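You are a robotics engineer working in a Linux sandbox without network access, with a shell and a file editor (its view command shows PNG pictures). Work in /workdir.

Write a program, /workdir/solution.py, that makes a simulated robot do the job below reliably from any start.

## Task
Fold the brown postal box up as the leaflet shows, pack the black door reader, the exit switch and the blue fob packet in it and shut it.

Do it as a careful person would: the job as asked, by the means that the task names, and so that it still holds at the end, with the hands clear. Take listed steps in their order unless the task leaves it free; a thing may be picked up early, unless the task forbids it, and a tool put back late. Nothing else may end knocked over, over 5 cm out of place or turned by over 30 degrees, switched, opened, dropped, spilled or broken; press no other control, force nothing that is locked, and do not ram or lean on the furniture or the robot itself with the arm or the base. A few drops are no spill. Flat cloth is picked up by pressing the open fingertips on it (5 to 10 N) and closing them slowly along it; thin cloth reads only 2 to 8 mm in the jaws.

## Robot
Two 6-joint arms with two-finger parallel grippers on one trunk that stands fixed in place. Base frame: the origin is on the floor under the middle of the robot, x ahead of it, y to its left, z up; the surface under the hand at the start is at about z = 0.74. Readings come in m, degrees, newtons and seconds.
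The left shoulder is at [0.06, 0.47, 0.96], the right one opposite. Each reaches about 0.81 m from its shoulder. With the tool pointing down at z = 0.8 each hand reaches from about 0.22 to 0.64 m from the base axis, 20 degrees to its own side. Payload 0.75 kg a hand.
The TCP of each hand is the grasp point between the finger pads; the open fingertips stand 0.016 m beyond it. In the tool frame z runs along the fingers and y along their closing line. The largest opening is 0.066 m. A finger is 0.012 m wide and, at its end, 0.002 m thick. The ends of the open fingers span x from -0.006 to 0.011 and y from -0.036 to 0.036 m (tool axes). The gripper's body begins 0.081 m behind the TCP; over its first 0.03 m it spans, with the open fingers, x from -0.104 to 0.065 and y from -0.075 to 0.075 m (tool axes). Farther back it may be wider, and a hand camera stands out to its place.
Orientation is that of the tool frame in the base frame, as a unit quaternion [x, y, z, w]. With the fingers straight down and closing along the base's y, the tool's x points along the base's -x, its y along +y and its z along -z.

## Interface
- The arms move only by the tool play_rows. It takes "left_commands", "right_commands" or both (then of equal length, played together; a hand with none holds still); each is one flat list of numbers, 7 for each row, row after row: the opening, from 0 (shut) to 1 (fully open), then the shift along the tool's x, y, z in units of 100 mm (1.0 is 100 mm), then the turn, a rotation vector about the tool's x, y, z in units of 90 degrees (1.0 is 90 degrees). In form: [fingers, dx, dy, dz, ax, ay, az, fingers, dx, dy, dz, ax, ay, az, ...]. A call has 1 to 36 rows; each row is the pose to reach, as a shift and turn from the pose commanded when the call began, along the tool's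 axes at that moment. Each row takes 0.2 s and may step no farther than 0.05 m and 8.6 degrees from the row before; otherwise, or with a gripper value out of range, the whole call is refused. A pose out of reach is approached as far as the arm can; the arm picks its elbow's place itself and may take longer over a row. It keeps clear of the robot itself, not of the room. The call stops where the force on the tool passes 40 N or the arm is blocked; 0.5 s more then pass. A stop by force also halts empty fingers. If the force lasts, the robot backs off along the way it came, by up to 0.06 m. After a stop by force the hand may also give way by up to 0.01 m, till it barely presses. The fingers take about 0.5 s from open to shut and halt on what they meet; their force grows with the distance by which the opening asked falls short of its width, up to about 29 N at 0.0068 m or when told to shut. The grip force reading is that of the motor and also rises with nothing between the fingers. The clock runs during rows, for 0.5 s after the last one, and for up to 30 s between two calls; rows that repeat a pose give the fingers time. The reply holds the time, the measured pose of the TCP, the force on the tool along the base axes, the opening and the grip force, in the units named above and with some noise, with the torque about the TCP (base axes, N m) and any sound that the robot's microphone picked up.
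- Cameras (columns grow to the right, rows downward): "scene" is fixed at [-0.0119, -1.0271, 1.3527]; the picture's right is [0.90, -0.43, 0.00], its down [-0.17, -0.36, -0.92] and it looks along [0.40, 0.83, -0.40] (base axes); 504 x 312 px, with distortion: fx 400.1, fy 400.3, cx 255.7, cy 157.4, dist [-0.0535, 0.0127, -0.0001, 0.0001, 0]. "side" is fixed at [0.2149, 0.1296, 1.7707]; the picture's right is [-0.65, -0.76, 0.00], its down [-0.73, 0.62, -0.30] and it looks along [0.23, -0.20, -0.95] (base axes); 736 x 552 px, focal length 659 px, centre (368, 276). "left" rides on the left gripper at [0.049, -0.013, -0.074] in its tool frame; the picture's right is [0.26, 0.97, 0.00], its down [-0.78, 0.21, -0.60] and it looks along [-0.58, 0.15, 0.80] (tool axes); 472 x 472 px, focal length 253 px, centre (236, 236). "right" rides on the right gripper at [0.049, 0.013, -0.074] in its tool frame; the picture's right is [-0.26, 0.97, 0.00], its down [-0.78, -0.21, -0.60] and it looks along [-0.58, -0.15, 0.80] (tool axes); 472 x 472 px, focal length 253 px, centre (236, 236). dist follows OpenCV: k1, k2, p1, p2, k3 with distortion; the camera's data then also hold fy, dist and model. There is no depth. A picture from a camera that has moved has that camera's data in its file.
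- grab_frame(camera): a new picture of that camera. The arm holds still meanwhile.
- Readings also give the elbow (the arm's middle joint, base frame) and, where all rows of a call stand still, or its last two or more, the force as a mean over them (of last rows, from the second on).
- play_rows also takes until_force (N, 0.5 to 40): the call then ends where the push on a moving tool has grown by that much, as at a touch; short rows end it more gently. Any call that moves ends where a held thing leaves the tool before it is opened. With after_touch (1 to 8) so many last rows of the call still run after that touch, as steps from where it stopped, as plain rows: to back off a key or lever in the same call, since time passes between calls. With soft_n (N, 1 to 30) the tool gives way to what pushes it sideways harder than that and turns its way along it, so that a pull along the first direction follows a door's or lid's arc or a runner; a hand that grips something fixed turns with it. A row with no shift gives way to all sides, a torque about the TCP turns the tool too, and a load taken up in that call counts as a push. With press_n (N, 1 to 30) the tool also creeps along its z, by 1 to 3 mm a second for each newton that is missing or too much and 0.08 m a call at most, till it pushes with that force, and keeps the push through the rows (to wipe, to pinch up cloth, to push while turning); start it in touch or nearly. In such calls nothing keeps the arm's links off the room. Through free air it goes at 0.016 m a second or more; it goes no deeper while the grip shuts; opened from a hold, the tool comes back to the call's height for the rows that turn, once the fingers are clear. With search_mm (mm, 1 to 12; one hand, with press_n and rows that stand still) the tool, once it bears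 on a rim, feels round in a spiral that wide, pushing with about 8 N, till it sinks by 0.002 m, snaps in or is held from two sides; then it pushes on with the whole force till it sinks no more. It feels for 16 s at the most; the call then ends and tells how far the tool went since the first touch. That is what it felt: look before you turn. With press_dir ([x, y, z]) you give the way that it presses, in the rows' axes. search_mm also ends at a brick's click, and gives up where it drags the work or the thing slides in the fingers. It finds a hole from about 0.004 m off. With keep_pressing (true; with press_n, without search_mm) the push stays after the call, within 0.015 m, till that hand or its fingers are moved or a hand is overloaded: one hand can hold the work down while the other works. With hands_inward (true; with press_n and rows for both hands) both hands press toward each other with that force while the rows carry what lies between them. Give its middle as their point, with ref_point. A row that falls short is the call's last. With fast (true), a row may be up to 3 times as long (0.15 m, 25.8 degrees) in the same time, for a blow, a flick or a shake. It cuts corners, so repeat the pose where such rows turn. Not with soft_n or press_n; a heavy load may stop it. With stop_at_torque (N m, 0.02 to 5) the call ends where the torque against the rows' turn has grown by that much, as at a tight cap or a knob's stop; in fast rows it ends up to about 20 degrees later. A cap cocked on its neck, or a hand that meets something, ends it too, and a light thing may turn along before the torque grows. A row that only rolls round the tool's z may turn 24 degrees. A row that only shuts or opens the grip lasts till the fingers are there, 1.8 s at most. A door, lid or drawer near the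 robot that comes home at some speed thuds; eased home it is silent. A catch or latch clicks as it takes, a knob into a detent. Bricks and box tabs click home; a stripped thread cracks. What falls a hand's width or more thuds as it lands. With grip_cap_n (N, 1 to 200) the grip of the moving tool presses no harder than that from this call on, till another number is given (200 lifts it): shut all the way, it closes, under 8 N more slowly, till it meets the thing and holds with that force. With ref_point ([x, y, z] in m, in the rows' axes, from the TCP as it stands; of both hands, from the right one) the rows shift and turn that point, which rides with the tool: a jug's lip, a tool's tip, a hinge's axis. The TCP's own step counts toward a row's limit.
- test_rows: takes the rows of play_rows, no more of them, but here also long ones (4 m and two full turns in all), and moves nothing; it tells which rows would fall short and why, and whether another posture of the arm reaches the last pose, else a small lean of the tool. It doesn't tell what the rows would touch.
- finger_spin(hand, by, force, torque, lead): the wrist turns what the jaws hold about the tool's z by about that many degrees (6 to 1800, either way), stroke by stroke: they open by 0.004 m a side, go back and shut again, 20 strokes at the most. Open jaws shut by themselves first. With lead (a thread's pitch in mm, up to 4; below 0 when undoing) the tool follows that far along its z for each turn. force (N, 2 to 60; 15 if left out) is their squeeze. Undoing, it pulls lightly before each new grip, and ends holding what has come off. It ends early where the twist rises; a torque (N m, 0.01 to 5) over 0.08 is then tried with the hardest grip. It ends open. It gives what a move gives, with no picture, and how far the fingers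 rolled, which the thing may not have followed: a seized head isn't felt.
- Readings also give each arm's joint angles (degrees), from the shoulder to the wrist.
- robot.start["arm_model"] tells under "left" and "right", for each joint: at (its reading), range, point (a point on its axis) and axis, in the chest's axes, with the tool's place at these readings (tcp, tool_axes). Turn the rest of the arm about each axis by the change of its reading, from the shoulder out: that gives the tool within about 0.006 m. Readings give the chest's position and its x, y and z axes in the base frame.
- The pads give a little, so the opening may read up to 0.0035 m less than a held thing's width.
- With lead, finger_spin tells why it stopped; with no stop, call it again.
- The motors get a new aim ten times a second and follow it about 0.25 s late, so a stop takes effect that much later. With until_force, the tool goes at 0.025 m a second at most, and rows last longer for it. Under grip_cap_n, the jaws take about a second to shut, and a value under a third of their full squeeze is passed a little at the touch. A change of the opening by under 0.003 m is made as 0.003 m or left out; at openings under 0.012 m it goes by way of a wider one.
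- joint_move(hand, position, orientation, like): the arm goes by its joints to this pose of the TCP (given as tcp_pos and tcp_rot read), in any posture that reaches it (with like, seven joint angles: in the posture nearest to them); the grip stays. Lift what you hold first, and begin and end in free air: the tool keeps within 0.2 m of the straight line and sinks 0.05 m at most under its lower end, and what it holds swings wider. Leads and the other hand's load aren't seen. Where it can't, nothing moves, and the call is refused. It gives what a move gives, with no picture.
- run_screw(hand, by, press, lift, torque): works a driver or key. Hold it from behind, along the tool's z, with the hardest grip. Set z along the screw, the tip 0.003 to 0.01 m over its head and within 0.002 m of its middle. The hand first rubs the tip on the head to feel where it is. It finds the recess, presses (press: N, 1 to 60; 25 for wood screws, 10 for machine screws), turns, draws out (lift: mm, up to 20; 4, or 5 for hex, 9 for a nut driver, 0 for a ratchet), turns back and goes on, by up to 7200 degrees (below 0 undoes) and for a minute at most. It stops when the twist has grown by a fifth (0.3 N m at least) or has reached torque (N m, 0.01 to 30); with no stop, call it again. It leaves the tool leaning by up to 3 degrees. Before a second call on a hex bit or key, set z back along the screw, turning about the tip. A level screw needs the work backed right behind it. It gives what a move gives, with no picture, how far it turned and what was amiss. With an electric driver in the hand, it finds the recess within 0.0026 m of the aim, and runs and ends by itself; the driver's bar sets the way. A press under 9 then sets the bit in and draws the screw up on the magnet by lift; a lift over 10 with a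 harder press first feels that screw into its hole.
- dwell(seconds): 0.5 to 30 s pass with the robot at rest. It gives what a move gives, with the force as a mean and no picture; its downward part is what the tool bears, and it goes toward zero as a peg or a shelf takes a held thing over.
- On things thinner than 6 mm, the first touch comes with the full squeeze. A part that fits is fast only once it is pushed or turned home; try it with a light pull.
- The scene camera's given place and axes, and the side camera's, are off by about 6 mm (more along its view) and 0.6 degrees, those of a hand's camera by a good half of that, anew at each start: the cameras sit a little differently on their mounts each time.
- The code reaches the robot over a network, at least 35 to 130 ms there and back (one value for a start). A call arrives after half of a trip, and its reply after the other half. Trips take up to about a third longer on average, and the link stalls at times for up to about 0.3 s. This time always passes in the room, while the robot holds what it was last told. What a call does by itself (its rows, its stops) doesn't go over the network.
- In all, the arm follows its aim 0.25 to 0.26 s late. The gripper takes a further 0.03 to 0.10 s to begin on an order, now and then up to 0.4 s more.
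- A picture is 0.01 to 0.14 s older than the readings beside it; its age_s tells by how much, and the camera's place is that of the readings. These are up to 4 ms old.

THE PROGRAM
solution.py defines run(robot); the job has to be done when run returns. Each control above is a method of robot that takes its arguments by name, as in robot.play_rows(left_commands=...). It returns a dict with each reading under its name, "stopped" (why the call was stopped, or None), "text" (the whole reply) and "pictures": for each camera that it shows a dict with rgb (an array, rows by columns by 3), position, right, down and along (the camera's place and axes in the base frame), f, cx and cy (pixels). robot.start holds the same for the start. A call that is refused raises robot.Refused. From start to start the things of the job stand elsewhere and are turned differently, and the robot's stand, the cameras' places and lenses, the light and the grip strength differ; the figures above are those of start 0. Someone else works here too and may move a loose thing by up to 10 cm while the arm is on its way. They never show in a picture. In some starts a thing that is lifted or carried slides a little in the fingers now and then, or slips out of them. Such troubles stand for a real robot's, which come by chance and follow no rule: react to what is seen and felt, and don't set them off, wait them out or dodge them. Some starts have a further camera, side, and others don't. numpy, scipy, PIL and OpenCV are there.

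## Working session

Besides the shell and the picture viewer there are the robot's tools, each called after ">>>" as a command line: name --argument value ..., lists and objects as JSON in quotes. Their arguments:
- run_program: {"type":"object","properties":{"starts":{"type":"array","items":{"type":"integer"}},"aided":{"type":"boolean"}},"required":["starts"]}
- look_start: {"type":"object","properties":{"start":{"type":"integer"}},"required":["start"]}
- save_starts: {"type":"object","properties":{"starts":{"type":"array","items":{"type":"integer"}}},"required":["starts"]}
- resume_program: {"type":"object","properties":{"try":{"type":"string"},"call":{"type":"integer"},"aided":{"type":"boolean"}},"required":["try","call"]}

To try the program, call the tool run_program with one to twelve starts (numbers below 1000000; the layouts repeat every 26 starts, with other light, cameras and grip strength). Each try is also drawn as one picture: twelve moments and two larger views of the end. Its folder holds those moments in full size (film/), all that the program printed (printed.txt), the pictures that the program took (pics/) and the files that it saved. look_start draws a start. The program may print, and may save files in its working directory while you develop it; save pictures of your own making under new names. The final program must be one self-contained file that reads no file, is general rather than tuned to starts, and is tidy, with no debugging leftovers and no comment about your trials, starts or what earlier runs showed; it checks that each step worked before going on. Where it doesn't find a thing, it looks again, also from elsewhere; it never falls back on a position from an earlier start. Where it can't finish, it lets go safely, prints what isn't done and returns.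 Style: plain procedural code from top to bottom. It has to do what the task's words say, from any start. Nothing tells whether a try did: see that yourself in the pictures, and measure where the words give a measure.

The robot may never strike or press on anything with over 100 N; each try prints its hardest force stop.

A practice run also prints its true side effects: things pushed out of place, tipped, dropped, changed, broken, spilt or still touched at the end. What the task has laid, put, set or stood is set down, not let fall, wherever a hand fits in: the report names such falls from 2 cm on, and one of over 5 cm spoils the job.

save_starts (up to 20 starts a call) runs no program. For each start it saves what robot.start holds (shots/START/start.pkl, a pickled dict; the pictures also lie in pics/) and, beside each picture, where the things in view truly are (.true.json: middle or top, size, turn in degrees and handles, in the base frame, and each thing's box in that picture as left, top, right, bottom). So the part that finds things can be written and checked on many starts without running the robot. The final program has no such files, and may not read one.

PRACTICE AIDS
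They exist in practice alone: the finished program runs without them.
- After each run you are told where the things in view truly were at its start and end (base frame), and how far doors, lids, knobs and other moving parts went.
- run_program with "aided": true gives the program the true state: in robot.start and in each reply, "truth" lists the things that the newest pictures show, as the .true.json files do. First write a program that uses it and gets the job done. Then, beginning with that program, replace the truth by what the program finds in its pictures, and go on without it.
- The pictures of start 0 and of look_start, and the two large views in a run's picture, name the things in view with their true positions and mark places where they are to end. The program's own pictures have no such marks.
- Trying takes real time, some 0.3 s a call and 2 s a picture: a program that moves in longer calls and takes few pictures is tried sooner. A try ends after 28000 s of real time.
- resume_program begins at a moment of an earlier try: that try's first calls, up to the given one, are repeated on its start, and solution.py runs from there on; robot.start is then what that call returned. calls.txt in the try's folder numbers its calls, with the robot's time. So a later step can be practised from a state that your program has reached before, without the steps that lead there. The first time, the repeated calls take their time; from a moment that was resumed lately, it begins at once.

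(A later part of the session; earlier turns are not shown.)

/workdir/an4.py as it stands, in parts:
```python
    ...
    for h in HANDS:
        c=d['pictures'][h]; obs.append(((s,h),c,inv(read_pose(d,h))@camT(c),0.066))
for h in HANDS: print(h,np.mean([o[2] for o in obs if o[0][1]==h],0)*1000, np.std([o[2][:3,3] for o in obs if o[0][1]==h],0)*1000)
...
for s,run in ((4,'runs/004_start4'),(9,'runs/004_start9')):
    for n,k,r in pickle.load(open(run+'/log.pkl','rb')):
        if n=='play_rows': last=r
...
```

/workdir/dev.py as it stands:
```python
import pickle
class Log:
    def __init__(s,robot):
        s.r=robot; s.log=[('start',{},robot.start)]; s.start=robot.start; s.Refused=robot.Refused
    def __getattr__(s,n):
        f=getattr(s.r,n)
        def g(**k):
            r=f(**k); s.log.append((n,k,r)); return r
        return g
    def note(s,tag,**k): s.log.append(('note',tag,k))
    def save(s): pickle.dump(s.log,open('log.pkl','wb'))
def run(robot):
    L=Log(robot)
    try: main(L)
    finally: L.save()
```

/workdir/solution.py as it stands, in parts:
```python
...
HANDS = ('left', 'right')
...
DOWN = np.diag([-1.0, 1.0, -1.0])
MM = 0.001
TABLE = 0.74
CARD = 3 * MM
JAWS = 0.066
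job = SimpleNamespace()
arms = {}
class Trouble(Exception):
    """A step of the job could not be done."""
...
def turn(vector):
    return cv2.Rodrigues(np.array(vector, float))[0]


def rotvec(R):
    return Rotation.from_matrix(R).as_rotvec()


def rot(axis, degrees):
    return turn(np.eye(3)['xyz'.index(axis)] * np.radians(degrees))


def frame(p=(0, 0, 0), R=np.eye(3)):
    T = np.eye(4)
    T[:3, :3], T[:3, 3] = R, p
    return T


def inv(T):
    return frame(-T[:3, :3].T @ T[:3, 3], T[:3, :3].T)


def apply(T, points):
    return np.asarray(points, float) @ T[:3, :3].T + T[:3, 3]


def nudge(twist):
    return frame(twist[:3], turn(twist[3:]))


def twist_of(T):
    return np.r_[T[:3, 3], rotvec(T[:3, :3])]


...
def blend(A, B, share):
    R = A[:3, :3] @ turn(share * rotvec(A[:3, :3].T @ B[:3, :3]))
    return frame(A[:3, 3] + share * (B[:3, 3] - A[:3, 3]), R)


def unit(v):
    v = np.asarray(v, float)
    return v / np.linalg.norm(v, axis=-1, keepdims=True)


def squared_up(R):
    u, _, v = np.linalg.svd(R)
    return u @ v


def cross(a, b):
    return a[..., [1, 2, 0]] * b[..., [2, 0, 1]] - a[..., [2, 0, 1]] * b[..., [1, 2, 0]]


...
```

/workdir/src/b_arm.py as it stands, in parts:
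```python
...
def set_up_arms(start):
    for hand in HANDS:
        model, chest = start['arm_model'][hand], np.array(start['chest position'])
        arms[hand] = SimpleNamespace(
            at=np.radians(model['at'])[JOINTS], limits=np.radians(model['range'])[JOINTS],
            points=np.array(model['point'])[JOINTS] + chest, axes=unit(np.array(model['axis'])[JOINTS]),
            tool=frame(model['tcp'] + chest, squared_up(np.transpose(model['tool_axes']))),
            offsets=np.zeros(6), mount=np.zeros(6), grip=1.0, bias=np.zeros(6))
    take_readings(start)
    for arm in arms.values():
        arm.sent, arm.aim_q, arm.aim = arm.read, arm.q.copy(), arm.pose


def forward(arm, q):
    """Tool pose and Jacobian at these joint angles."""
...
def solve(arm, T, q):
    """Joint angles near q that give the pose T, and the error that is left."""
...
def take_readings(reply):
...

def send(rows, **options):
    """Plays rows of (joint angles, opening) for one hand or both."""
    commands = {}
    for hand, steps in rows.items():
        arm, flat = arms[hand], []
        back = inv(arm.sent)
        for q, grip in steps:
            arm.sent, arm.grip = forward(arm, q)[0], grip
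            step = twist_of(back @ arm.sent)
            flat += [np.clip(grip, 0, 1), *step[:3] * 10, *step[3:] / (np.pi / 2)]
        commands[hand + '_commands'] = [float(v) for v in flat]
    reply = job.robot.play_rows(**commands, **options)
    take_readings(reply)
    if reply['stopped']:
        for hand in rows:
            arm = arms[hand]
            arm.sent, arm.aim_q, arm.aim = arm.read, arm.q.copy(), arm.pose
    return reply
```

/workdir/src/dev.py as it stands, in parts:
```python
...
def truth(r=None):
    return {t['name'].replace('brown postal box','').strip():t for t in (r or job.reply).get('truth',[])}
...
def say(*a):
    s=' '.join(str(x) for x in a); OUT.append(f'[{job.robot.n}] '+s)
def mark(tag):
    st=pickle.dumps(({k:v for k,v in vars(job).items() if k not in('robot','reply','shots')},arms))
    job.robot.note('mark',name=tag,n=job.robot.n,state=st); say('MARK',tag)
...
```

```bash
cd /workdir
cat > src/c_move.py <<'EOF'

DEADBAND = np.radians([0.33, 0.6, 0.35, 0.12, 0.12, 0.12])
STIFFNESS = np.array([43.0, 130.0, 130.0, 10.0, 37.0, 10.0])


def command_for(arm, q, push):
    """The joint command that brings a soft joint with friction to q while the tool pushes with a force."""
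    moving = np.abs(q - arm.turned_at) > np.radians(0.08)
    arm.heading = np.where(moving, np.sign(q - arm.turned_at), arm.heading)
    arm.turned_at = np.where(moving, q, arm.turned_at)
    load = forward(arm, q)[1][:3].T @ push / STIFFNESS if np.any(push) else 0
    return q + arm.bias + DEADBAND * arm.heading + load


def way(T=None, grip=None, push=None):
    """A waypoint: true tool pose, opening in m and the force to push with. What is left out stays."""
    return SimpleNamespace(T=T, grip=grip, push=push)


def plan_rows(paths, step):
    rows = {hand: [] for hand in paths}
    for i in range(max(len(path) for path in paths.values())):
        legs, count = {}, 1
        for hand, path in paths.items():
            arm, goal = arms[hand], path[min(i, len(path) - 1)]
            legs[hand] = [(arm.aim, arm.aim if goal.T is None else goal.T),
                          (arm.grip, arm.grip if goal.grip is None else goal.grip / JAWS),
                          (arm.push, arm.push if goal.push is None else np.array(goal.push, float))]
            change = twist_of(inv(arm.aim) @ legs[hand][0][1])
            count = max(count, np.linalg.norm(change[:3]) / step,
                        np.degrees(np.linalg.norm(change[3:])) / min(6, step * 600),
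                        np.linalg.norm(arm.push - legs[hand][2][1]) / 2)
        count = int(np.ceil(count - 1e-6))
        for hand, (poses, grips, pushes) in legs.items():
            arm = arms[hand]
            for share in np.arange(1, count + 1) / count:
                arm.aim = blend(*poses, share)
                arm.grip = grips[0] + share * (grips[1] - grips[0])
                arm.push = pushes[0] + share * (pushes[1] - pushes[0])
                q, error = solve(arm, arm.aim, arm.aim_q + arm.offsets)
                if error > 1e-3:
                    raise Trouble(f'the {hand} hand cannot reach {arm.aim[:3, 3].round(3)}')
                arm.aim_q = q - arm.offsets
                rows[hand].append((forward(arm, command_for(arm, arm.aim_q, arm.push))[0], arm.grip))
    return rows


def send(rows, **options):
    """Plays rows of (commanded pose, opening), split so that they keep within the limits of a call."""
    fine = {hand: [] for hand in rows}
    last = {hand: arms[hand].sent for hand in rows}
    for i in range(len(next(iter(rows.values())))):
        changes = [twist_of(inv(last[hand]) @ rows[hand][i][0]) for hand in rows]
        count = 1 + int(max(max(np.linalg.norm(c[:3]) / 0.045, np.linalg.norm(c[3:]) / 0.135) for c in changes))
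        for hand in rows:
            T, grip = rows[hand][i]
            fine[hand] += [(blend(last[hand], T, (k + 1) / count), grip) for k in range(count)]
            last[hand] = T
    while next(iter(fine.values())):
        count = min(36, len(next(iter(fine.values()))))
        for hand in fine:
            turns = [np.linalg.norm(twist_of(inv(arms[hand].sent) @ T)[3:]) for T, _ in fine[hand][:count]]
            count = next((k for k, angle in enumerate(turns) if angle > 2), count)
        commands = {}
        for hand in fine:
            flat, back = [], inv(arms[hand].sent)
            for T, grip in fine[hand][:count]:
                change = twist_of(back @ T)
                flat += [np.clip(grip, 0, 1), *change[:3] * 10, *change[3:] / (np.pi / 2)]
            commands[hand + '_commands'] = [float(v) for v in flat]
            arms[hand].sent, fine[hand] = T, fine[hand][count:]
        take_readings(job.robot.play_rows(**commands, **options))
        if job.reply['stopped']:
            for hand in rows:
                aim_at_reading(arms[hand])
            return


def aim_at_reading(arm):
    arm.sent, arm.aim, arm.aim_q, arm.turned_at = arm.read, arm.pose, arm.q.copy(), arm.q.copy()
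    arm.heading, arm.push = np.zeros(6), np.zeros(3)


def move(step=0.03, rest=0, options=None, **paths):
    """Moves one hand or both through their waypoints, in step."""
    paths = {hand: path if isinstance(path, list) else [path] for hand, path in paths.items()}
    rows = plan_rows(paths, step)
    send({hand: steps + steps[-1:] * rest for hand, steps in rows.items()}, **(options or {}))


def miss(hand):
    arm = arms[hand]
    return np.r_[arm.aim[:3, 3] - arm.pose[:3, 3], rotvec(arm.aim[:3, :3] @ arm.pose[:3, :3].T)]


def learn(hand, gain=0.7, free=()):
    """Takes the hand's miss into its joint bias, except along the directions left free."""
    arm, error = arms[hand], miss(hand)
    for direction in free:
        error[:3] -= unit(direction) * (error[:3] @ unit(direction))
    J = forward(arm, arm.q + arm.offsets)[1]
    change = np.linalg.solve(J.T @ J + 1e-5 * np.eye(6), J.T @ error)
    arm.bias = np.clip(arm.bias + gain * change, -0.1, 0.1)
    arm.heading = np.where(np.abs(change) > np.radians(0.1), np.sign(change), arm.heading)
    return np.linalg.norm(error[:3]) + 0.03 * np.linalg.norm(error[3:])


def settle(*hands, within=1.3 * MM, tries=4, free=()):
    """Corrects the command until the hands stand where they are meant to."""
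    for _ in range(tries):
        off = []
        for hand in hands:
            arm = arms[hand]
            before = arm.bias, arm.heading
            if learn(hand, free=free) > within:
                off.append(hand)
            else:
                arm.bias, arm.heading = before
        if not off:
            return True
        move(**{hand: way() for hand in off})
    return False

EOF
python3 - <<'EOF'
s=open('/workdir/src/b_arm.py').read()
s=s[:s.index('def send(')]
s=s.replace("        arm.sent, arm.aim_q, arm.aim = arm.read, arm.q.copy(), arm.pose\n","        aim_at_reading(arm)\n")
s=s.replace("grip=1.0,","grip=start[hand + '_grip_width'] / JAWS,")
open('/workdir/src/b_arm.py','w').write(s.rstrip()+'\n')
EOF
cat > src/d_see.py <<'EOF'

# ---------------------------------------------------------------- cameras

def camera_pose(picture):
    return frame(picture['position'], squared_up(np.transpose([picture['right'], picture['down'], picture['along']])))


def shot_of(picture, hand=None):
    """A picture together with what is needed to tell where its camera truly was."""
    shot = SimpleNamespace(rgb=picture['rgb'].astype(np.float32), hand=hand, given=camera_pose(picture),
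                           f=picture['f'], centre=np.array([picture['cx'], picture['cy']]),
                           dist=picture.get('dist', np.zeros(5)))
    if hand:
        arm = arms[hand]
        shot.q, shot.width = arm.q.copy(), arm.width
        shot.on_tool = inv(forward(arm, arm.q)[0]) @ shot.given
    return shot


def look(camera):
    picture = job.robot.grab_frame(camera=camera)['pictures'][camera]
    return shot_of(picture, camera if camera in HANDS else None)


def camera_of(shot):
    if not shot.hand:
        return shot.given
    arm = arms[shot.hand]
    return forward(arm, shot.q + arm.offsets)[0] @ shot.on_tool @ nudge(arm.mount)


def pixels(shot, points):
    """Pixel places of points given in the camera's axes."""
    flat = points[..., :2] / np.maximum(points[..., 2:], 1e-3)
    r2 = np.minimum((flat ** 2).sum(-1, keepdims=True), 2)
    return shot.centre + shot.f * flat * (1 + shot.dist[0] * r2 + shot.dist[1] * r2 ** 2)


def sample(image, places):
    """The image's values at these pixel places; NaN outside it."""
    flat = (places - 0.5).astype(np.float32).reshape(-1, 2)
    grid = np.vstack([flat, np.zeros((-len(flat) % 512 + 512, 2), np.float32)]).reshape(-1, 512, 2)
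    values = cv2.remap(image, grid[..., 0], grid[..., 1], cv2.INTER_LINEAR, borderValue=(np.nan,) * 4)
    return values.reshape(-1, *image.shape[2:])[:len(flat)].reshape(places.shape[:-1] + image.shape[2:])


def edge_normals(shot, points, along, outward):
    """Pixel places of edge points and the edges' outward normals in the picture."""
    at = pixels(shot, points)
    tangent = pixels(shot, points + along * 1e-3) - at
    normal = unit(tangent[:, ::-1] * [1, -1] + 1e-9)
    sign = np.sign(((pixels(shot, points + outward * 1e-3) - at) * normal).sum(1))
    return at, normal * np.where(sign < 0, -1, 1)[:, None]


def find_steps(image, at, normal, reach):
    """Along each normal, the offset at which the image falls most, and by how much."""
    steps = np.arange(-reach - 1.5, reach + 1.6, 0.5)
    values = sample(image, at[:, None] + steps[None, :, None] * normal[:, None])
    fall, steps = np.nan_to_num(values[:, :-4] - values[:, 4:]), steps[2:-2]
    best = 1 + np.argmax((fall * (1 - 0.3 * np.abs(steps) / reach))[:, 1:-1], 1)
    a, b, c = (fall[np.arange(len(best)), best + k] for k in (-1, 0, 1))
    offset = steps[best] + 0.5 * np.clip(0.5 * (a - c) / np.minimum(a - 2 * b + c, -1e-9), -1, 1)
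    return offset, np.where((a > 0) & (c > 0), b, 0)


def pixel_rates(shot, points, normal):
    """How far edge points move along their normals in the picture when they shift in the camera's axes."""
    depth = points[:, 2:]
    return shot.f / depth * np.c_[normal, -(normal * points[:, :2]).sum(1) / depth[:, 0]]


def robust_step(J, offset, prior, pull, scale):
    """Least squares that discounts outliers; gives the step and the weights."""
    step = np.zeros(J.shape[1])
    for share in (4, 2, 1.5, 1, 1, 1):
        weight = 1 / (1 + ((offset - J @ step) / (scale * share)) ** 2) ** 2
        step = np.linalg.solve((J.T * weight) @ J / scale ** 2 + prior, (J.T * weight) @ offset / scale ** 2 + pull)
    return step, weight


def fit_camera(shot, image, camera, edges, reaches, least, spread):
    """Fits the camera's pose to model edges. Gives the pose, its information matrix and the points that fit."""
    first, prior = camera, np.diag(1 / np.square(spread))
    for reach in reaches:
        points, along, outward = edges(camera, reach)
        back = inv(camera)
        points, along, outward = apply(back, points), along @ back[:3, :3].T, outward @ back[:3, :3].T
        at, normal = edge_normals(shot, points, along, outward)
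        offset, strength = find_steps(image, at, normal, reach)
        seen = (strength > least) & (points[:, 2] > 0.03)
        rates = pixel_rates(shot, points[seen], normal[seen])
        J = -np.c_[rates, cross(points[seen], rates)]
        scale = 0.5 + reach / 8
        step, weight = robust_step(J, offset[seen], prior, prior @ twist_of(inv(camera) @ first), scale)
        camera = camera @ nudge(step)
    return camera, (J.T * weight) @ J / scale ** 2, int((weight > 0.3).sum())


def finger_edges(width):
    near, far = np.array([8.1, 0.8, 18.4]) * MM, np.array([-1.9, 0.45, 17.4]) * MM
    lines = [(near, near + np.array([5.3, 10.5, -25]) * MM, [1, 0.3, 0.6], np.linspace(0.1, 1, 10)),
             (near, far, [0, -1, 1], np.linspace(0.25, 0.75, 6)),
             (far, far + np.array([-8.8, 2.3, -25]) * MM, [0, -1, 0], np.linspace(0.1, 1, 10))]
    rows = [((a + (b - a) * share + [0, width / 2, 0]) * mirror, unit(b - a) * mirror, unit(out) * mirror)
            for mirror in np.array([[1, 1, 1], [1, -1, 1]]) for a, b, out, shares in lines for share in shares]
    return [np.array(column) for column in zip(*rows)]


def brightness(shot):
    return cv2.GaussianBlur(shot.rgb.max(2), (0, 0), 0.7)


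def sight_fingers(shot):
    """Where the camera sits on the tool, by the open fingertips in its picture."""
    light = brightness(shot)
    image = -np.minimum(light / np.percentile(light, 80), 0.9)
    edges = finger_edges(shot.width)
    camera, information, count = fit_camera(
        shot, image, shot.on_tool @ nudge(arms[shot.hand].mount), lambda camera, reach: edges,
        (20, 12, 6, 3, 2), 0.12, [0.004] * 3 + [0.007] * 3)
    return twist_of(inv(shot.on_tool) @ camera), information, count

EOF
cat > src/e_blank.py <<'EOF'

# ---------------------------------------------------------------- the flat blank

OUTLINE = [(0, 183), (33, 183), (35, 186), (65, 186), (67, 183), (86, 183), (88.5, 136), (88.5, 129.5), (92.5, 129.5),
           (92.5, 138.5), (127, 138.5), (138, 118), (138, 78.5), (139.5, 78.5), (139.5, -78.5), (138, -78.5),
           (138, -113), (127, -133.5), (90, -133.5), (90, -136), (98, -139), (110, -150), (120, -165), (127.5, -180),
           (127.5, -260.5), (88, -275), (88, -282.5), (82, -283), (71, -322), (0, -322)]
SLOT = [(69, 72.5), (69, 78), (31.5, 78), (31.5, 72.5), (69, 72.5)]


def points_along(corners, spacing=4.0):
    """Points along the longer sides of a clockwise polygon (mm), with their directions and outward normals."""
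    rows = []
    for a, b in zip(np.array(corners[:-1], float), np.array(corners[1:], float)):
        length, (dx, dy) = np.linalg.norm(b - a), unit(b - a)
        if length > 10:
            for s in np.linspace(4, length - 4, int(length / spacing)):
                rows.append(((a[0] + dx * s) * MM, (a[1] + dy * s) * MM, 0, dx, dy, 0, -dy, dx, 0))
    return np.array(rows).reshape(-1, 3, 3)


def blank_edges(camera, reach):
    rows = points_along(OUTLINE)
    if reach < 8:
        rows = np.vstack([rows, points_along(SLOT)])
    points, along, outward = np.vstack([rows, rows * [-1, 1, 1]]).transpose(1, 0, 2)
    points[:, 2] = np.where(((camera[:3, 3] - points) * outward).sum(1) > 0, 0, CARD)
    return points, along, outward


def brownness(shot):
    """High on card, low on the table's top, NaN on the robot's dark parts."""
    light = brightness(shot)
    level = np.percentile(light, 80)
    image = cv2.GaussianBlur((shot.rgb[..., 0] - shot.rgb[..., 1]) / level, (0, 0), 0.7)
    image[cv2.dilate((light < 0.4 * level).astype(np.uint8), np.ones((5, 5), np.uint8)) > 0] = np.nan
    return image


def sight_blank(shot, reaches):
    camera, information, count = fit_camera(
        shot, brownness(shot), inv(job.box) @ camera_of(shot), blank_edges, reaches, 0.1,
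        np.array([0.001] * 3 + [0.004] * 3) * reaches[0])
    return SimpleNamespace(hand=shot.hand, q=shot.q, on_tool=shot.on_tool, camera=camera,
                           information=information, count=count)


def box_frame(x, y, yaw):
    return frame([x, y, TABLE], turn([0, 0, yaw]))


def place_of(T):
    return np.array([T[0, 3], T[1, 3], np.arctan2(T[1, 0], T[0, 0])])


def root_of(information, noise):
    """Square root of an information matrix after this much more noise."""
    blurred = np.linalg.solve(np.eye(6) + information @ np.diag(np.square(noise)), information)
    values, vectors = np.linalg.eigh((blurred + blurred.T) / 2)
    return (vectors * np.sqrt(np.maximum(values, 0))).T


def calibrate(sights, fingers, rough):
    """Fits the joints' zero errors, the hand cameras' mounts and the blank's place to all sights of it."""
    roots = [root_of(s.information, [0.6 * MM] * 3 + [0.002] * 3) for s in sights]
    finger_roots = [root_of(information, [0.4 * MM] * 3 + [0.005] * 3) for _, _, information in fingers]
    spread = np.tile([0.02, 0.015, 0.015, 0.04, 0.04, 0.05] + [0.003] * 3 + [0.005] * 3, 2)

    def errors(values):
        job.box = box_frame(*values[24:])
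        for hand, part in zip(HANDS, values[:24].reshape(2, 12)):
            arms[hand].offsets, arms[hand].mount = part[:6], part[6:]
        parts = [values[:24] / spread, (values[24:] - rough) / [0.01, 0.01, 0.03]]
        parts += [root @ twist_of(inv(job.box @ s.camera) @ camera_of(s)) for s, root in zip(sights, roots)]
        parts += [root @ (arms[hand].mount - mount) for (hand, mount, _), root in zip(fingers, finger_roots)]
        return np.concatenate(parts)

    values = np.concatenate([np.r_[arms[hand].offsets, arms[hand].mount] for hand in HANDS] + [place_of(job.box)])
    for _ in range(3):
        error = errors(values)
        J = np.transpose([(errors(values + 1e-6 * e) - error) / 1e-6 for e in np.eye(27)])
        weight = np.r_[np.ones(27), 1 / (1 + (error[27:] / max(3, 3 * np.median(np.abs(error[27:])))) ** 2)]
        values = values - np.linalg.solve((J.T * weight) @ J, (J.T * weight) @ error)
    error = errors(values)
    take_readings(job.reply)
    for arm in arms.values():
        arm.aim = forward(arm, arm.aim_q + arm.offsets)[0]
    return np.sqrt(np.mean(error[27:] ** 2))

EOF
cat > e3.py <<'EOF'
def az_of(h,p):
    s=arms[h].points[1]; return np.degrees(np.arctan2(p[1]-s[1],p[0]-s[0]))
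def calib():
    b=truth()['']['centre']; rough=np.array([b[0],b[1],0]); job.box=box_frame(*rough)
    sights=[];fingers=[]
    move(left=way(frame([0.33,0.33,0.98],DOWN),JAWS),right=way(frame([0.33,-0.33,0.98],DOWN),JAWS))
    views={'left':[(-0.07,0.02,0.2,0,-15,0),(-0.07,0.08,0.11,0,0,-50),(0.03,0.13,0.1,0,0,-110),(0.0,0.1,0.06,10,0,20),(-0.05,-0.05,0.08,10,0,40)],
           'right':[(-0.08,-0.24,0.19,0,-15,40),(-0.1,-0.26,0.10,15,0,20),(-0.03,-0.3,0.08,10,0,110),(-0.1,-0.16,0.07,25,0,-20),(-0.06,-0.18,0.06,25,0,70)]}
    for h in HANDS:
        for i,(x,y,z,lean,pitch,yaw) in enumerate(views[h]):
            p=apply(job.box,[x,y,z]); az=az_of(h,p)
            R=rot('z',az)@rot('y',-lean)@rot('z',yaw-az)@rot('y',-pitch)@DOWN
            move(**{h:way(frame(p,R))},rest=1)
            shot=look(h)
            m,info,n=sight_fingers(shot)
            if n>25: fingers.append((h,m,info))
            s=sight_blank(shot,(40,40,25,15,8,4,3) if i==0 else (20,10,5,3,3)); sights.append(s)
            rms=calibrate(sights,fingers,rough)
            say(h,n,m[:3]*1000,s.count,round(rms,2),np.degrees(arms[h].offsets),arms[h].mount[:3]*1000,(place_of(job.box)-rough)*1000,'miss',miss(h)[:3]*1000)
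        move(**{h:way(frame([0.33,0.33 if h=='left' else -0.33,0.95],DOWN))})
def main(robot):
    set_up_arms(robot.start)
    calib()
    mark('cal')
    h='left'; a=arms[h]
    for x,y in ((0,0),(-0.16,0.05),(0.16,0.05)):
        p=apply(job.box,[x,y,0.016+0.015])
        move(left=[way(frame(p+[0,0,0.04],DOWN),0),way(frame(p,DOWN))]); say('miss',miss(h)[:3]*1000); settle(h); say('settled',miss(h)[:3]*1000)
        for dz in (8,12,14,16,18,22,30,40,50):
            move(left=way(frame(p-[0,0,dz*MM],DOWN)),rest=2)
            J=forward(a,a.q)[1]; qc=solve(a,a.sent,a.q)[0]
            say(15-dz,'tip z',round((a.pose[2,3]-0.016-TABLE)*1000,1),miss(h)[:2]*1000,a.force,np.degrees(qc-a.q-a.bias).round(2).tolist(),(J[:3].T@a.force).round(2).tolist())
        move(left=way(frame(p+[0,0,0.04],DOWN)))
EOF
cat > build.sh <<'EOF'
#!/bin/bash
# build.sh exp.py [run_dir mark]
cd /workdir
cat src/[a-z]_*.py > solution.py
if [ -n "$2" ]; then python3 - "$2" "$3" >> solution.py <<'PY'
import pickle,sys,base64
L=pickle.load(open(sys.argv[1]+'/log.pkl','rb'))
m=[r for n,k,r in L if n=='note' and k=='mark' and r['name']==sys.argv[2]][-1]
print('STATE =',repr(base64.b64encode(m['state']).decode())); print('N0 =',m['n']); print('resume call',m['n'],file=sys.stderr)
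PY
fi
cat src/dev.py $1 >> solution.py
python3 -m py_compile solution.py
EOF
chmod +x build.sh; ./build.sh e3.py
```

```text
(no output)
```

>>> run_program --starts '[13]' --aided true

```text
start 13: the program ran to its end; ended at 94 s after 66 calls; force stops 2, the hardest at 44 N; side effects: none; picture: runs/006_start13/film.png
truly, at the start (base frame, m): brown postal box middle [0.4, 0.1, 0.741], turned -180.0 degrees; black door reader middle [0.46, -0.322, 0.757], turned -82.0 degrees; brown postal box inside top [0.4, 0.098, 0.743], turned -180.0 degrees; exit switch middle [0.376, -0.333, 0.757], turned -82.0 degrees; blue fob packet middle [0.294, -0.344, 0.756], turned -82.0 degrees; order board middle [0.371, -0.334, 0.744], turned -82.0 degrees; brown postal box lid flap middle [0.4, -0.203, 0.741], turned to 0.0 degrees (shut 90.0, open 0.0); brown postal box right back ear middle [0.285, -0.006, 0.741], turned to 0.0 degrees (shut 90.0, open 0.0); brown postal box right side middle [0.284, 0.1, 0.741], turned to 0.0 degrees (shut 90.0, open 0.0); brown postal box back wall middle [0.4, -0.006, 0.741], turned to -0.0 degrees (shut 90.0, open 0.0); brown postal box right lid wing middle [0.295, -0.11, 0.741], turned to 0.0 degrees (shut 90.0, open 0.0); brown postal box right front ear middle [0.284, 0.207, 0.741], turned to -0.0 degrees (shut 90.0, open 0.0); brown postal box lid middle [0.4, -0.107, 0.741], turned to 0.0 degrees (shut 90.0, open 0.0); brown postal box front wall middle [0.4, 0.205, 0.741], turned to -0.0 degrees (shut 90.0, open 0.0); brown postal box left lid wing middle [0.505, -0.11, 0.741], turned to 0.0 degrees (shut 90.0, open 0.0); brown postal box wall top middle [0.4, 0.233, 0.741], turned to -0.0 degrees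 (shut 90.0, open 0.0)
truly, at the end (base frame, m): brown postal box middle [0.408, 0.09, 0.742], turned 180.0 degrees; black door reader middle [0.46, -0.322, 0.757], turned -82.0 degrees; brown postal box inside top [0.408, 0.089, 0.743], turned 180.0 degrees; exit switch middle [0.376, -0.333, 0.757], turned -82.0 degrees; blue fob packet middle [0.294, -0.344, 0.756], turned -82.0 degrees; brown postal box left front ear middle [0.524, 0.198, 0.742], turned to 0.0 degrees (shut 90.0, open 0.0); brown postal box left side middle [0.524, 0.09, 0.742], turned to 0.1 degrees (shut 90.0, open 0.0); brown postal box front wall middle [0.409, 0.196, 0.742], turned to 0.0 degrees (shut 90.0, open 0.0); brown postal box left back ear middle [0.524, -0.015, 0.742], turned to 0.0 degrees (shut 90.0, open 0.0); brown postal box wall top middle [0.409, 0.224, 0.742], turned to -0.0 degrees (shut 90.0, open 0.0); brown postal box inner wall middle [0.409, 0.25, 0.742], turned to -0.0 degrees (shut 90.0, open 0.0); order board middle [0.371, -0.334, 0.744], turned -82.0 degrees; brown postal box back wall middle [0.408, -0.015, 0.742], turned to 0.0 degrees (shut 90.0, open 0.0); box leaflet middle [0.744, 0.004, 0.873], turned -94.0 degrees; brown postal box lid flap middle [0.408, -0.212, 0.741], turned to 0.0 degrees (shut 90.0, open 0.0); brown postal box right front ear middle [0.293, 0.198, 0.742], turned to 0.0 degrees (shut 90.0, open 0.0)
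truly, parts that move: brown postal box lid flap turns from 90 (shut) to 0 (open) degrees: 0 at the start, 0 to 0 on the way, 0 at the end; brown postal box right back ear turns from 90 (shut) to 0 (open) degrees: 0 at the start, 0 to 0 on the way, 0 at the end; brown postal box right side turns from 90 (shut) to 0 (open) degrees: 0 at the start, 0 to 0 on the way, 0 at the end; brown postal box back wall turns from 90 (shut) to 0 (open) degrees: -0 at the start, -0 to -0 on the way, 0 at the end; brown postal box right lid wing turns from 90 (shut) to 0 (open) degrees: 0 at the start, 0 to 0 on the way, 0 at the end; brown postal box right front ear turns from 90 (shut) to 0 (open) degrees: -0 at the start, -0 to -0 on the way, 0 at the end; brown postal box lid turns from 90 (shut) to 0 (open) degrees: 0 at the start, 0 to 0 on the way, -0 at the end; brown postal box front wall turns from 90 (shut) to 0 (open) degrees: -0 at the start, -0 to -0 on the way, 0 at the end
```

```bash
cd /workdir; cat $(ls -d runs/* | tail -1)/out.txt | cut -c1-200
```

```text
[3] left 52 [-2.4 -4.6  1.1] 199 0.14 [-0.2 -0.  -0.  -1.1  0.5  2.7] [-2.3 -4.4  1. ] [  0.4   2.  -13.8] miss [ 3.7 -0.1  3.1]
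[5] left 52 [-2.8 -4.1  1.5] 234 0.35 [ 0.  -0.1  0.  -0.6  0.3  3.8] [-2.5 -4.3  1.3] [-0.8  0.4  3. ] miss [-1.3  0.3  0.8]
[7] left 52 [-2.2 -3.9  1.9] 297 0.4 [ 0.  -0.1  0.2 -0.6  0.2  3.7] [-2.5 -4.2  1.5] [-0.8  0.6  2.5] miss [2.6 0.8 3.5]
[10] left 52 [-2.4 -4.7  1.3] 73 0.54 [ 0.  -0.4  0.6 -0.6  0.1  3.6] [-2.4 -4.3  1.4] [-1.9  2.   1.3] miss [1.8 3.5 1.4]
[12] left 52 [-2.5 -5.   1. ] 120 0.54 [ 0.1 -0.4  0.6 -0.6  0.1  3.8] [-2.4 -4.4  1.3] [-1.8  1.8  3.3] miss [ 2.  -1.4  2.4]
[15] right 51 [ 1.8  2.3 -0.3] 194 0.49 [-0.8 -0.2  0.1  4.  -1.9 -3.8] [ 1.5  2.2 -0.3] [ 1.4  5.1 12.2] miss [ 0.6 -0.5  3.6]
[17] right 52 [1.6 1.3 0.1] 143 0.49 [-0.9 -0.2  0.2  4.3 -1.8 -4. ] [ 1.7  1.6 -0.1] [ 1.   4.7 11.5] miss [-0.2  1.4  2. ]
[19] right 52 [1.2 1.5 0.2] 243 0.54 [-0.9 -0.3  0.1  4.4 -1.7 -3.9] [ 1.4  1.4 -0.1] [ 0.6  4.5 10.2] miss [-1.1  2.8  2.4]
[22] right 52 [ 1.4  1.1 -0.4] 108 0.53 [-0.8 -0.4  0.4  4.4 -1.9 -3.8] [ 1.5  1.5 -0.2] [-0.   4.2  8. ] miss [-1.   3.2  4.9]
[24] right 49 [1.6 1.3 0. ] 133 0.52 [-0.9 -0.5  0.4  4.4 -1.9 -3.9] [ 1.5  1.5 -0.1] [0.1 4.2 8.5] miss [-2.9  2.2  2.3]
[25] MARK cal
[26] miss [ 4.4 -1.5  3.3]
[30] settled [ 0.3  1.1 -0.7]
[31] 7 tip z 9.3 [-1.4  2.3] [-2.6  1.5  1.4] [0.26, 0.69, -0.0, -0.09, -0.1, -0.24] [0.46, -0.15, 0.7, 0.15, 0.57, -0.0]
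[32] 3 tip z 5.6 [-0.6  2.7] [-1.8  2.9  0.9] [0.13, 0.71, 0.04, 0.01, -0.26, -0.23] [-0.31, 0.22, 1.01, -0.1, 0.67, -0.0]
[33] 1 tip z 4.0 [-0.7  2.9] [-2.5  2.3  3.1] [0.12, 0.71, 0.14, 0.01, -0.38, -0.23] [0.15, -0.88, 0.48, 0.05, 0.67, -0.0]
[34] -1 tip z 4.0 [-0.9  3.2] [-1.2  4.1  3.4] [0.11, 0.9, 0.21, 0.01, -0.61, -0.23] [-0.94, -0.95, 0.57, -0.31, 0.76, -0.0]
[35] -3 tip z 3.9 [-1.1  3.5] [-3.4  3.6  6.8] [0.11, 1.12, 0.21, 0.02, -0.73, -0.24] [0.05, -2.44, 0.13, 0.02, 0.97, -0.0]
[36] -7 tip z 3.9 [-1.6  4. ] [-3.7  4.1 10.8] [0.11, 1.58, 0.19, 0.02, -0.98, -0.24] [-0.01, -4.36, -0.67, 0.0, 1.07, -0.0]
[37] -15 tip z 3.9 [-3.3  6.1] [-6.5  7.9 21.2] [0.09, 2.33, 0.53, 0.02, -1.65, -0.24] [-0.25, -8.74, -1.6, -0.07, 1.94, -0.0]
[38] -25 tip z 4.0 [-6.1  9.1] [-10.4  11.   29.4] [0.1, 3.45, 0.58, 0.02, -1.82, -0.24] [0.15, -12.04, -1.98, 0.06, 2.78, -0.0]
[39] -35 tip z 4.4 [0. 0.] [ 2.7 -2.9 -0.1] [-0.0, 0.4, 0.08, 0.39, -0.04, -0.35] [-0.03, -0.74, -1.42, -0.0, -0.79, 0.0]
[41] miss [ 0.1 -1.2 -2.9]
[43] settled [-0.2 -0.4  0.3]
[44] 7 tip z 8.1 [-0.4  1.6] [-0.7  1.8  0.8] [0.25, 0.66, -0.12, 0.18, -0.2, -0.39] [-0.1, 0.08, 0.69, -0.03, 0.38, -0.0]
[45] 3 tip z 4.5 [-0.3  1.7] [-0.7  2.2  0.8] [0.23, 0.71, -0.09, 0.18, -0.34, -0.39] [-0.17, 0.16, 0.85, -0.06, 0.45, -0.0]
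[46] 1 tip z 2.2 [-0.6  2. ] [0.4 1.4 1.8] [0.25, 0.62, 0.01, 0.18, -0.35, -0.39] [-0.38, -0.46, 0.13, -0.12, 0.2, -0.0]
[47] -1 tip z 0.7 [-0.4  1.9] [-2.6  3.   4.3] [0.23, 0.71, -0.01, 0.18, -0.46, -0.39] [0.3, -0.8, 0.95, 0.09, 0.77, -0.0]
[48] -3 tip z 0.7 [-0.5  2. ] [-2.8  4.2  8.1] [0.23, 1.01, 0.01, 0.18, -0.77, -0.39] [0.15, -1.97, 0.78, 0.05, 1.0, -0.0]
[49] -7 tip z 0.7 [-0.5  2.2] [-3.3  6.1 14.2] [0.22, 1.64, 0.01, 0.18, -1.38, -0.39] [-0.02, -3.84, 0.54, -0.01, 1.37, -0.0]
[50] -15 tip z 0.7 [-0.5  2.2] [-3.5  7.1 14.4] [0.22, 2.93, -0.07, 0.18, -2.6, -0.39] [-0.14, -3.72, 0.93, -0.04, 1.56, -0.0]
[51] -25 tip z 0.7 [-0.5  2.3] [-3.2  7.1 15. ] [0.21, 4.57, -0.21, 0.19, -4.08, -0.4] [-0.24, -3.97, 0.76, -0.07, 1.53, -0.0]
[52] -35 tip z 0.7 [-0.5  2.3] [-3.6  7.6 16. ] [0.21, 6.23, -0.44, 0.19, -5.52, -0.4] [-0.2, -4.21, 0.86, -0.06, 1.65, -0.0]
[54] miss [ -0.1  -2.1 -29.2]
[56] settled [ 0.8  0.1 -0.2]
[57] 7 tip z 11.8 [-2.   1.2] [1.1 0.6 1.1] [-0.37, 1.39, -1.01, 0.0, 0.66, 0.32] [-0.65, -0.77, -0.49, -0.21, -0.13, -0.0]
[58] 3 tip z 2.8 [ 2.  -1.5] [-1.7  1.2  0.9] [-0.35, 1.38, -1.26, 0.0, 0.57, 0.32] [-0.06, -0.11, 0.3, -0.02, 0.41, -0.0]
[59] 1 tip z 2.6 [ 2.1 -1.6] [-1.1 -0.5  1.6] [-0.35, 1.57, -1.29, 0.0, 0.38, 0.32] [0.6, -0.81, -0.29, 0.2, 0.13, 0.0]
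[60] -1 tip z 1.2 [ 1.4 -1.4] [ 1.5 -1.2  5.8] [-0.33, 1.67, -1.38, 0.0, 0.59, 0.32] [0.12, -3.81, -2.21, 0.05, -0.39, 0.0]
[61] -3 tip z 1.1 [ 1.4 -1.4] [-0.4  0.3  6.8] [-0.33, 1.86, -1.38, 0.0, 0.4, 0.32] [-0.02, -3.91, -1.85, 0.0, 0.09, -0.0]
[62] -7 tip z 1.1 [ 1.4 -1.4] [-7.8  4.9  6.7] [-0.33, 2.28, -2.14, 0.0, 0.05, 0.32] [0.05, -2.07, 0.55, 0.02, 1.83, -0.0]
[63] -15 tip z 0.9 [ 1.2 -1.4] [-13.8   8.1  16.2] [-0.32, 2.97, -2.02, 0.0, -0.83, 0.32] [0.36, -6.29, -0.38, 0.13, 3.18, -0.0]
[64] -25 tip z 0.8 [ 0.9 -1.3] [-21.5  13.   26.9] [-0.31, 3.98, -2.13, 0.0, -1.72, 0.32] [0.37, -10.74, -1.05, 0.14, 5.0, -0.0]
[65] -35 tip z 1.2 [0. 0.] [-0.7 -0.3  2. ] [-0.29, -2.25, -0.34, 0.47, 3.31, -0.21] [0.37, -1.09, -0.47, 0.13, 0.09, 0.0]
```

```bash
cd /workdir
cat > an5.py <<'EOF'
import pickle,sys,glob
exec(''.join(open(f).read() for f in sorted(glob.glob('src/[a-z]_*.py'))))
np.set_printoptions(precision=2,suppress=True,linewidth=170)
L=pickle.load(open(sys.argv[1]+'/log.pkl','rb'))
set_up_arms(L[0][2]); rows=[]; i=0
for n,k,r in L[1:]:
    if n=='note': continue
    i+=1
    if n!='play_rows': continue
    take_readings(r)
    for h in HANDS:
        a=arms[h]
        if h+'_commands' in k:
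            c=np.array(k[h+'_commands'][-6:]); a.sent=a.sent@nudge(np.r_[c[:3]/10,c[3:]*np.pi/2])
            if r['stopped']: a.sent=a.read; continue
            if h=='left' and i<int(sys.argv[2]):
                J=forward(a,a.q)[1]; rows.append(np.r_[solve(a,a.sent,a.q)[0]-a.q,J.T@np.r_[a.force,r[h+'_moment']]])
R=np.array(rows)
for j in range(6):
    p=np.polyfit(R[:,j],R[:,6+j],1); print(j,p,np.std(R[:,6+j]-np.polyval(p,R[:,j])),np.std(R[:,6+j]))
EOF
python3 an5.py runs/006_start13 39
python3 - <<'EOF'
s=open('/workdir/e3.py').read()
open('/workdir/cal.py','w').write(s[:s.index('def main')].replace("            say(h,n,","            if i==4: say(h,n,")+'''
TIP=np.array([0.003,0,0.0168])
def tip_at(p,R,side=0,w=0):
    """pose with a fingertip at box point p (mm); R in box axes"""
    return job.box@frame(np.array(p)*MM-R@(TIP+[0,side*w/2,0]),R)
def tips(h):
    a=arms[h]; return (apply(inv(job.box)@a.pose,[TIP+[0,s*a.width/2,0] for s in (-1,1)])*1000).round(1).tolist()
def st(tag,h,*names):
    T=truth(); b=T.get('')
    say(tag,tips(h),'w',round(arms[h].width*1000,1),'F',arms[h].force,'g',job.reply[h+'_grasp_force'],{n:T[n]['now'] for n in names if n in T},b and (b['centre'],b['yaw'],b.get('tilt')),job.reply['stopped'] or '',*[l for l in job.reply['text'].split('\\n') if 'sound' in l or 'hear' in l])
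''')
EOF
cat > e4.py <<'EOF'
def main(robot):
    set_up_arms(robot.start)
    calib()
    grab=look('side')
    mark('cal')
    h='left'; a=arms[h]; N=('right side',)
    R0=rot('z',-90)@DOWN
    def P(z,roll,w): return tip_at([-80,20,z],rot('y',roll)@R0,1,w)
    move(left=[way(P(60,0,JAWS),JAWS),way(P(12,-2.6,JAWS))]); settle(h); st('above',h,*N)
    move(left=way(P(0,-2.6,JAWS)),step=0.004); st('down',h,*N); look(h)
    for w in (0.062,0.058,0.055):
        move(left=way(P(0,-2.6,w),w),rest=2); st('close',h,*N)
    look(h)
    for roll in (0,4,8,12,16,20):
        move(left=way(P(0,roll,w),w),step=0.004); st('roll',h,*N)
    look(h)
    move(left=way(P(0,20,JAWS),JAWS),rest=2); st('open',h,*N); look(h)
    move(left=way(P(60,20,JAWS),JAWS),rest=2); st('up',h,*N)
EOF
cat cal.py e4.py > /tmp/e.py; ./build.sh /tmp/e.py
```

```text
0 [-2.47 -0.02] 0.32082055561311146 0.3209270982958149
1 [-151.48   -0.64] 1.6128445398979476 3.1076576326078347
2 [-70.99   0.02] 0.6078791586555533 0.8299817542035598
3 [-1.19  0.  ] 0.13081383304965252 0.13094884992872735
4 [-70.65   0.16] 0.5532584794693526 0.931509989168441
5 [-1.89  0.01] 0.0380101372573614 0.039418887938499514
```

>>> run_program --starts '[22]' --aided true

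```text
start 22: the program ran to its end; ended at 62 s after 44 calls; force stops 0; side effects: none; picture: runs/007_start22/film.png
truly, at the start (base frame, m): brown postal box middle [0.45, 0.15, 0.741], turned -180.0 degrees; black door reader middle [0.512, -0.274, 0.757], turned -86.0 degrees; brown postal box inside top [0.45, 0.148, 0.743], turned -180.0 degrees; exit switch middle [0.427, -0.279, 0.757], turned -86.0 degrees; blue fob packet middle [0.344, -0.284, 0.756], turned -86.0 degrees; brown postal box lid flap middle [0.45, -0.153, 0.741], turned to 0.0 degrees (shut 90.0, open 0.0); order board middle [0.422, -0.279, 0.744], turned -86.0 degrees; brown postal box right back ear middle [0.335, 0.044, 0.741], turned to 0.0 degrees (shut 90.0, open 0.0); brown postal box right side middle [0.334, 0.15, 0.741], turned to 0.0 degrees (shut 90.0, open 0.0); brown postal box back wall middle [0.45, 0.044, 0.741], turned to -0.0 degrees (shut 90.0, open 0.0); brown postal box lid middle [0.45, -0.057, 0.741], turned to 0.0 degrees (shut 90.0, open 0.0); brown postal box right lid wing middle [0.345, -0.06, 0.741], turned to 0.0 degrees (shut 90.0, open 0.0); brown postal box right front ear middle [0.334, 0.257, 0.741], turned to -0.0 degrees (shut 90.0, open 0.0); brown postal box left lid wing middle [0.555, -0.06, 0.741], turned to 0.0 degrees (shut 90.0, open 0.0); brown postal box front wall middle [0.45, 0.255, 0.741], turned to -0.0 degrees (shut 90.0, open 0.0); brown postal box left back ear middle [0.565, 0.044, 0.741], turned to 0.0 degrees (shut 90.0, open 0.0)
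truly, at the end (base frame, m): brown postal box middle [0.457, 0.147, 0.742], turned -180.0 degrees; black door reader middle [0.512, -0.274, 0.757], turned -86.0 degrees; brown postal box inside top [0.457, 0.145, 0.743], turned -180.0 degrees; exit switch middle [0.427, -0.279, 0.757], turned -86.0 degrees; blue fob packet middle [0.344, -0.284, 0.756], turned -86.0 degrees; brown postal box right side middle [0.341, 0.147, 0.742], turned to 1.4 degrees (shut 90.0, open 0.0); brown postal box right front ear middle [0.341, 0.254, 0.742], turned to 0.0 degrees (shut 90.0, open 0.0); brown postal box right back ear middle [0.342, 0.041, 0.742], turned to 0.0 degrees (shut 90.0, open 0.0); brown postal box front wall middle [0.456, 0.253, 0.742], turned to 0.0 degrees (shut 90.0, open 0.0); brown postal box wall top middle [0.456, 0.28, 0.742], turned to -0.0 degrees (shut 90.0, open 0.0); brown postal box back wall middle [0.457, 0.041, 0.742], turned to 0.0 degrees (shut 90.0, open 0.0); brown postal box inner wall middle [0.456, 0.307, 0.742], turned to -0.0 degrees (shut 90.0, open 0.0); order board middle [0.422, -0.279, 0.744], turned -86.0 degrees; brown postal box right lid wing middle [0.352, -0.063, 0.742], turned to 0.0 degrees (shut 90.0, open 0.0); brown postal box left side middle [0.572, 0.147, 0.742], turned to 0.0 degrees (shut 90.0, open 0.0); brown postal box left front ear middle [0.572, 0.255, 0.742], turned to 0.0 degrees (shut 90.0, open 0.0)
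truly, parts that move: brown postal box lid flap turns from 90 (shut) to 0 (open) degrees: 0 at the start, 0 to 0 on the way, 0 at the end; brown postal box right back ear turns from 90 (shut) to 0 (open) degrees: 0 at the start, 0 to 0 on the way, 0 at the end; brown postal box right side turns from 90 (shut) to 0 (open) degrees: 0 at the start, 0 to 2.4 on the way, 1.4 at the end; brown postal box back wall turns from 90 (shut) to 0 (open) degrees: -0 at the start, -0 to -0 on the way, 0 at the end; brown postal box lid turns from 90 (shut) to 0 (open) degrees: 0 at the start, 0 to 0 on the way, 0 at the end; brown postal box right lid wing turns from 90 (shut) to 0 (open) degrees: 0 at the start, 0 to 0 on the way, 0 at the end; brown postal box right front ear turns from 90 (shut) to 0 (open) degrees: -0 at the start, -0 to -0 on the way, 0 at the end; brown postal box left lid wing turns from 90 (shut) to 0 (open) degrees: 0 at the start, 0 to 0 on the way, 0 at the end
```

```bash
cd /workdir; cat $(ls -d runs/* | tail -1)/out.txt | cut -c1-250
```

```text
[12] left 52 [ 0.2 -0.8 -0. ] 125 0.54 [ 0.3 -0.   0.  -0.3 -2.   1.7] [-0.5 -0.7  0.4] [ 6.2 -1.1 -3.1] miss [4.7 0.8 1.9]
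[24] right 50 [ 0.9 -0.7  2. ] 129 0.58 [ 0.5  0.1  0.1 -1.4 -2.7 -1. ] [ 1.2 -0.1  2.2] [ 7.6 -0.3  2.5] miss [-1.3  1.9  1.3]
[26] MARK cal
[28] above [[-145.9, 19.6, 8.0], [-80.0, 19.4, 11.1]] w 66.0 F [1.  0.6 0.6] g 0.0 {'right side': 0.0} ([0.45, 0.15, 0.741], -180.0, 0) 
[29] down [[-146.2, 20.3, -0.5], [-80.3, 20.0, 2.5]] w 66.0 F [-1.6  3.1 11.8] g 0.1 {'right side': -0.0} ([0.45, 0.15, 0.742], -180.0, 0) 
[31] close [[-141.8, 19.0, -0.6], [-79.9, 18.8, 2.3]] w 62.0 F [-3.4  3.6  6.1] g 0.5 {'right side': 0.0} ([0.451, 0.149, 0.741], -180.0, 0) 
[32] close [[-138.6, 18.5, -0.8], [-80.3, 18.4, 2.1]] w 58.3 F [-4.5  2.5  6.9] g 1.4 {'right side': -0.0} ([0.451, 0.149, 0.741], -180.0, 0) 
[33] close [[-136.3, 17.7, -0.7], [-80.5, 17.6, 2.1]] w 55.9 F [-3.2  1.6  7. ] g 1.6 {'right side': -0.0} ([0.453, 0.148, 0.741], -180.0, 0) 
[35] roll [[-135.4, 17.1, 2.2], [-79.5, 17.2, 2.4]] w 55.9 F [-3.3  1.6  6.4] g 1.2 {'right side': 2.4} ([0.454, 0.148, 0.741], -180.0, 0) 
[36] roll [[-134.7, 16.8, 6.1], [-79.6, 17.1, 2.6]] w 55.2 F [-3.   1.2  5.8] g 0.0 {'right side': 1.4} ([0.454, 0.148, 0.741], -180.0, 0) 
[37] roll [[-134.5, 16.7, 9.7], [-79.8, 17.0, 2.4]] w 55.2 F [-2.7  2.6  6. ] g 0.2 {'right side': 1.4} ([0.454, 0.148, 0.741], -180.0, 0) 
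[38] roll [[-133.5, 16.5, 13.6], [-79.7, 17.0, 2.4]] w 55.0 F [-2.4  1.7  7.1] g 0.0 {'right side': 1.4} ([0.454, 0.148, 0.741], -180.0, 0) 
[39] roll [[-132.7, 16.8, 17.5], [-79.7, 17.0, 2.7]] w 55.0 F [-2.7  1.1  5.8] g 0.1 {'right side': 1.4} ([0.454, 0.148, 0.741], -180.0, 0) 
[40] roll [[-131.5, 16.5, 21.5], [-79.7, 16.8, 2.9]] w 55.0 F [-2.8  2.   7.4] g 0.1 {'right side': 1.4} ([0.454, 0.148, 0.741], -180.0, 0) 
[42] open [[-139.0, 16.4, 25.0], [-77.0, 16.5, 3.0]] w 65.8 F [ 1.9 -1.6  4. ] g 0.1 {'right side': 1.4} ([0.457, 0.147, 0.741], -180.0, 0) 
[44] up [[-142.4, 19.3, 77.0], [-80.4, 19.4, 54.3]] w 66.0 F [ 0.   0.2 -1.9] g 0.0 {'right side': 1.4} ([0.457, 0.147, 0.742], -180.0, 0) 
```

```bash
cd /workdir; sed -i 's/STIFFNESS = .*/STIFFNESS = np.array([43.0, 240.0, 220.0, 10.0, 90.0, 10.0])/' src/c_move.py
cat >> cal.py <<'EOF'
def lean(h,p,deg,yaw):
    """tool leaning away from its shoulder by deg, yaw = heading of tool -x; in box axes"""
    az=az_of(h,apply(job.box,np.array(p)*MM))
    return job.box[:3,:3].T@rot('z',az)@rot('y',-deg)@rot('z',yaw-az)@DOWN
def pin(h,p,R,force=8):
    x,y=p
    move(**{h:[way(tip_at([x,y,70],R),0),way(tip_at([x,y,10],R))]}); settle(h,within=2*MM)
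    move(step=0.005,**{h:[way(tip_at([x,y,3],R)),way(push=[0,0,-force])]})
EOF
cat > e5.py <<'EOF'
def main(robot):
    h='left'; a=arms[h]; N=('inner wall','wall top','front wall')
    pin('right',(0,-70),lean('right',[0,-70,0],28,55),10); st('pin','right')
    for tilt in (15,30,45):
        # finger at tool +y is the one at +Y; pad faces -Y
        R=rot('x',-tilt)@DOWN
        b=truth()['']['centre']; dy=(b[1]-0.15)*1000
        def P(y,z): return tip_at([0,y+dy,z],R,1,JAWS)
        move(left=[way(P(192,60),JAWS),way(P(192,8))]); settle(h); st(f'above {tilt}',h,*N)
        move(left=way(P(192,0),push=[0,0,-2]),step=0.004); st('down',h,*N)
        for y in (186,182,178,174,170,165,160):
            move(left=way(P(y,0)),step=0.004); st(f'in {y}',h,*N)
        look(h)
        move(left=way(P(160,10),push=[0,0,0]),step=0.004); st(f'up',h,*N)
        move(left=way(P(195,10)),step=0.01); st(f'out',h,*N)
        move(left=way(P(195,60)))
EOF
cat cal.py e5.py > /tmp/e.py; ./build.sh /tmp/e.py runs/007_start22 cal
```

```text
resume call 26
```

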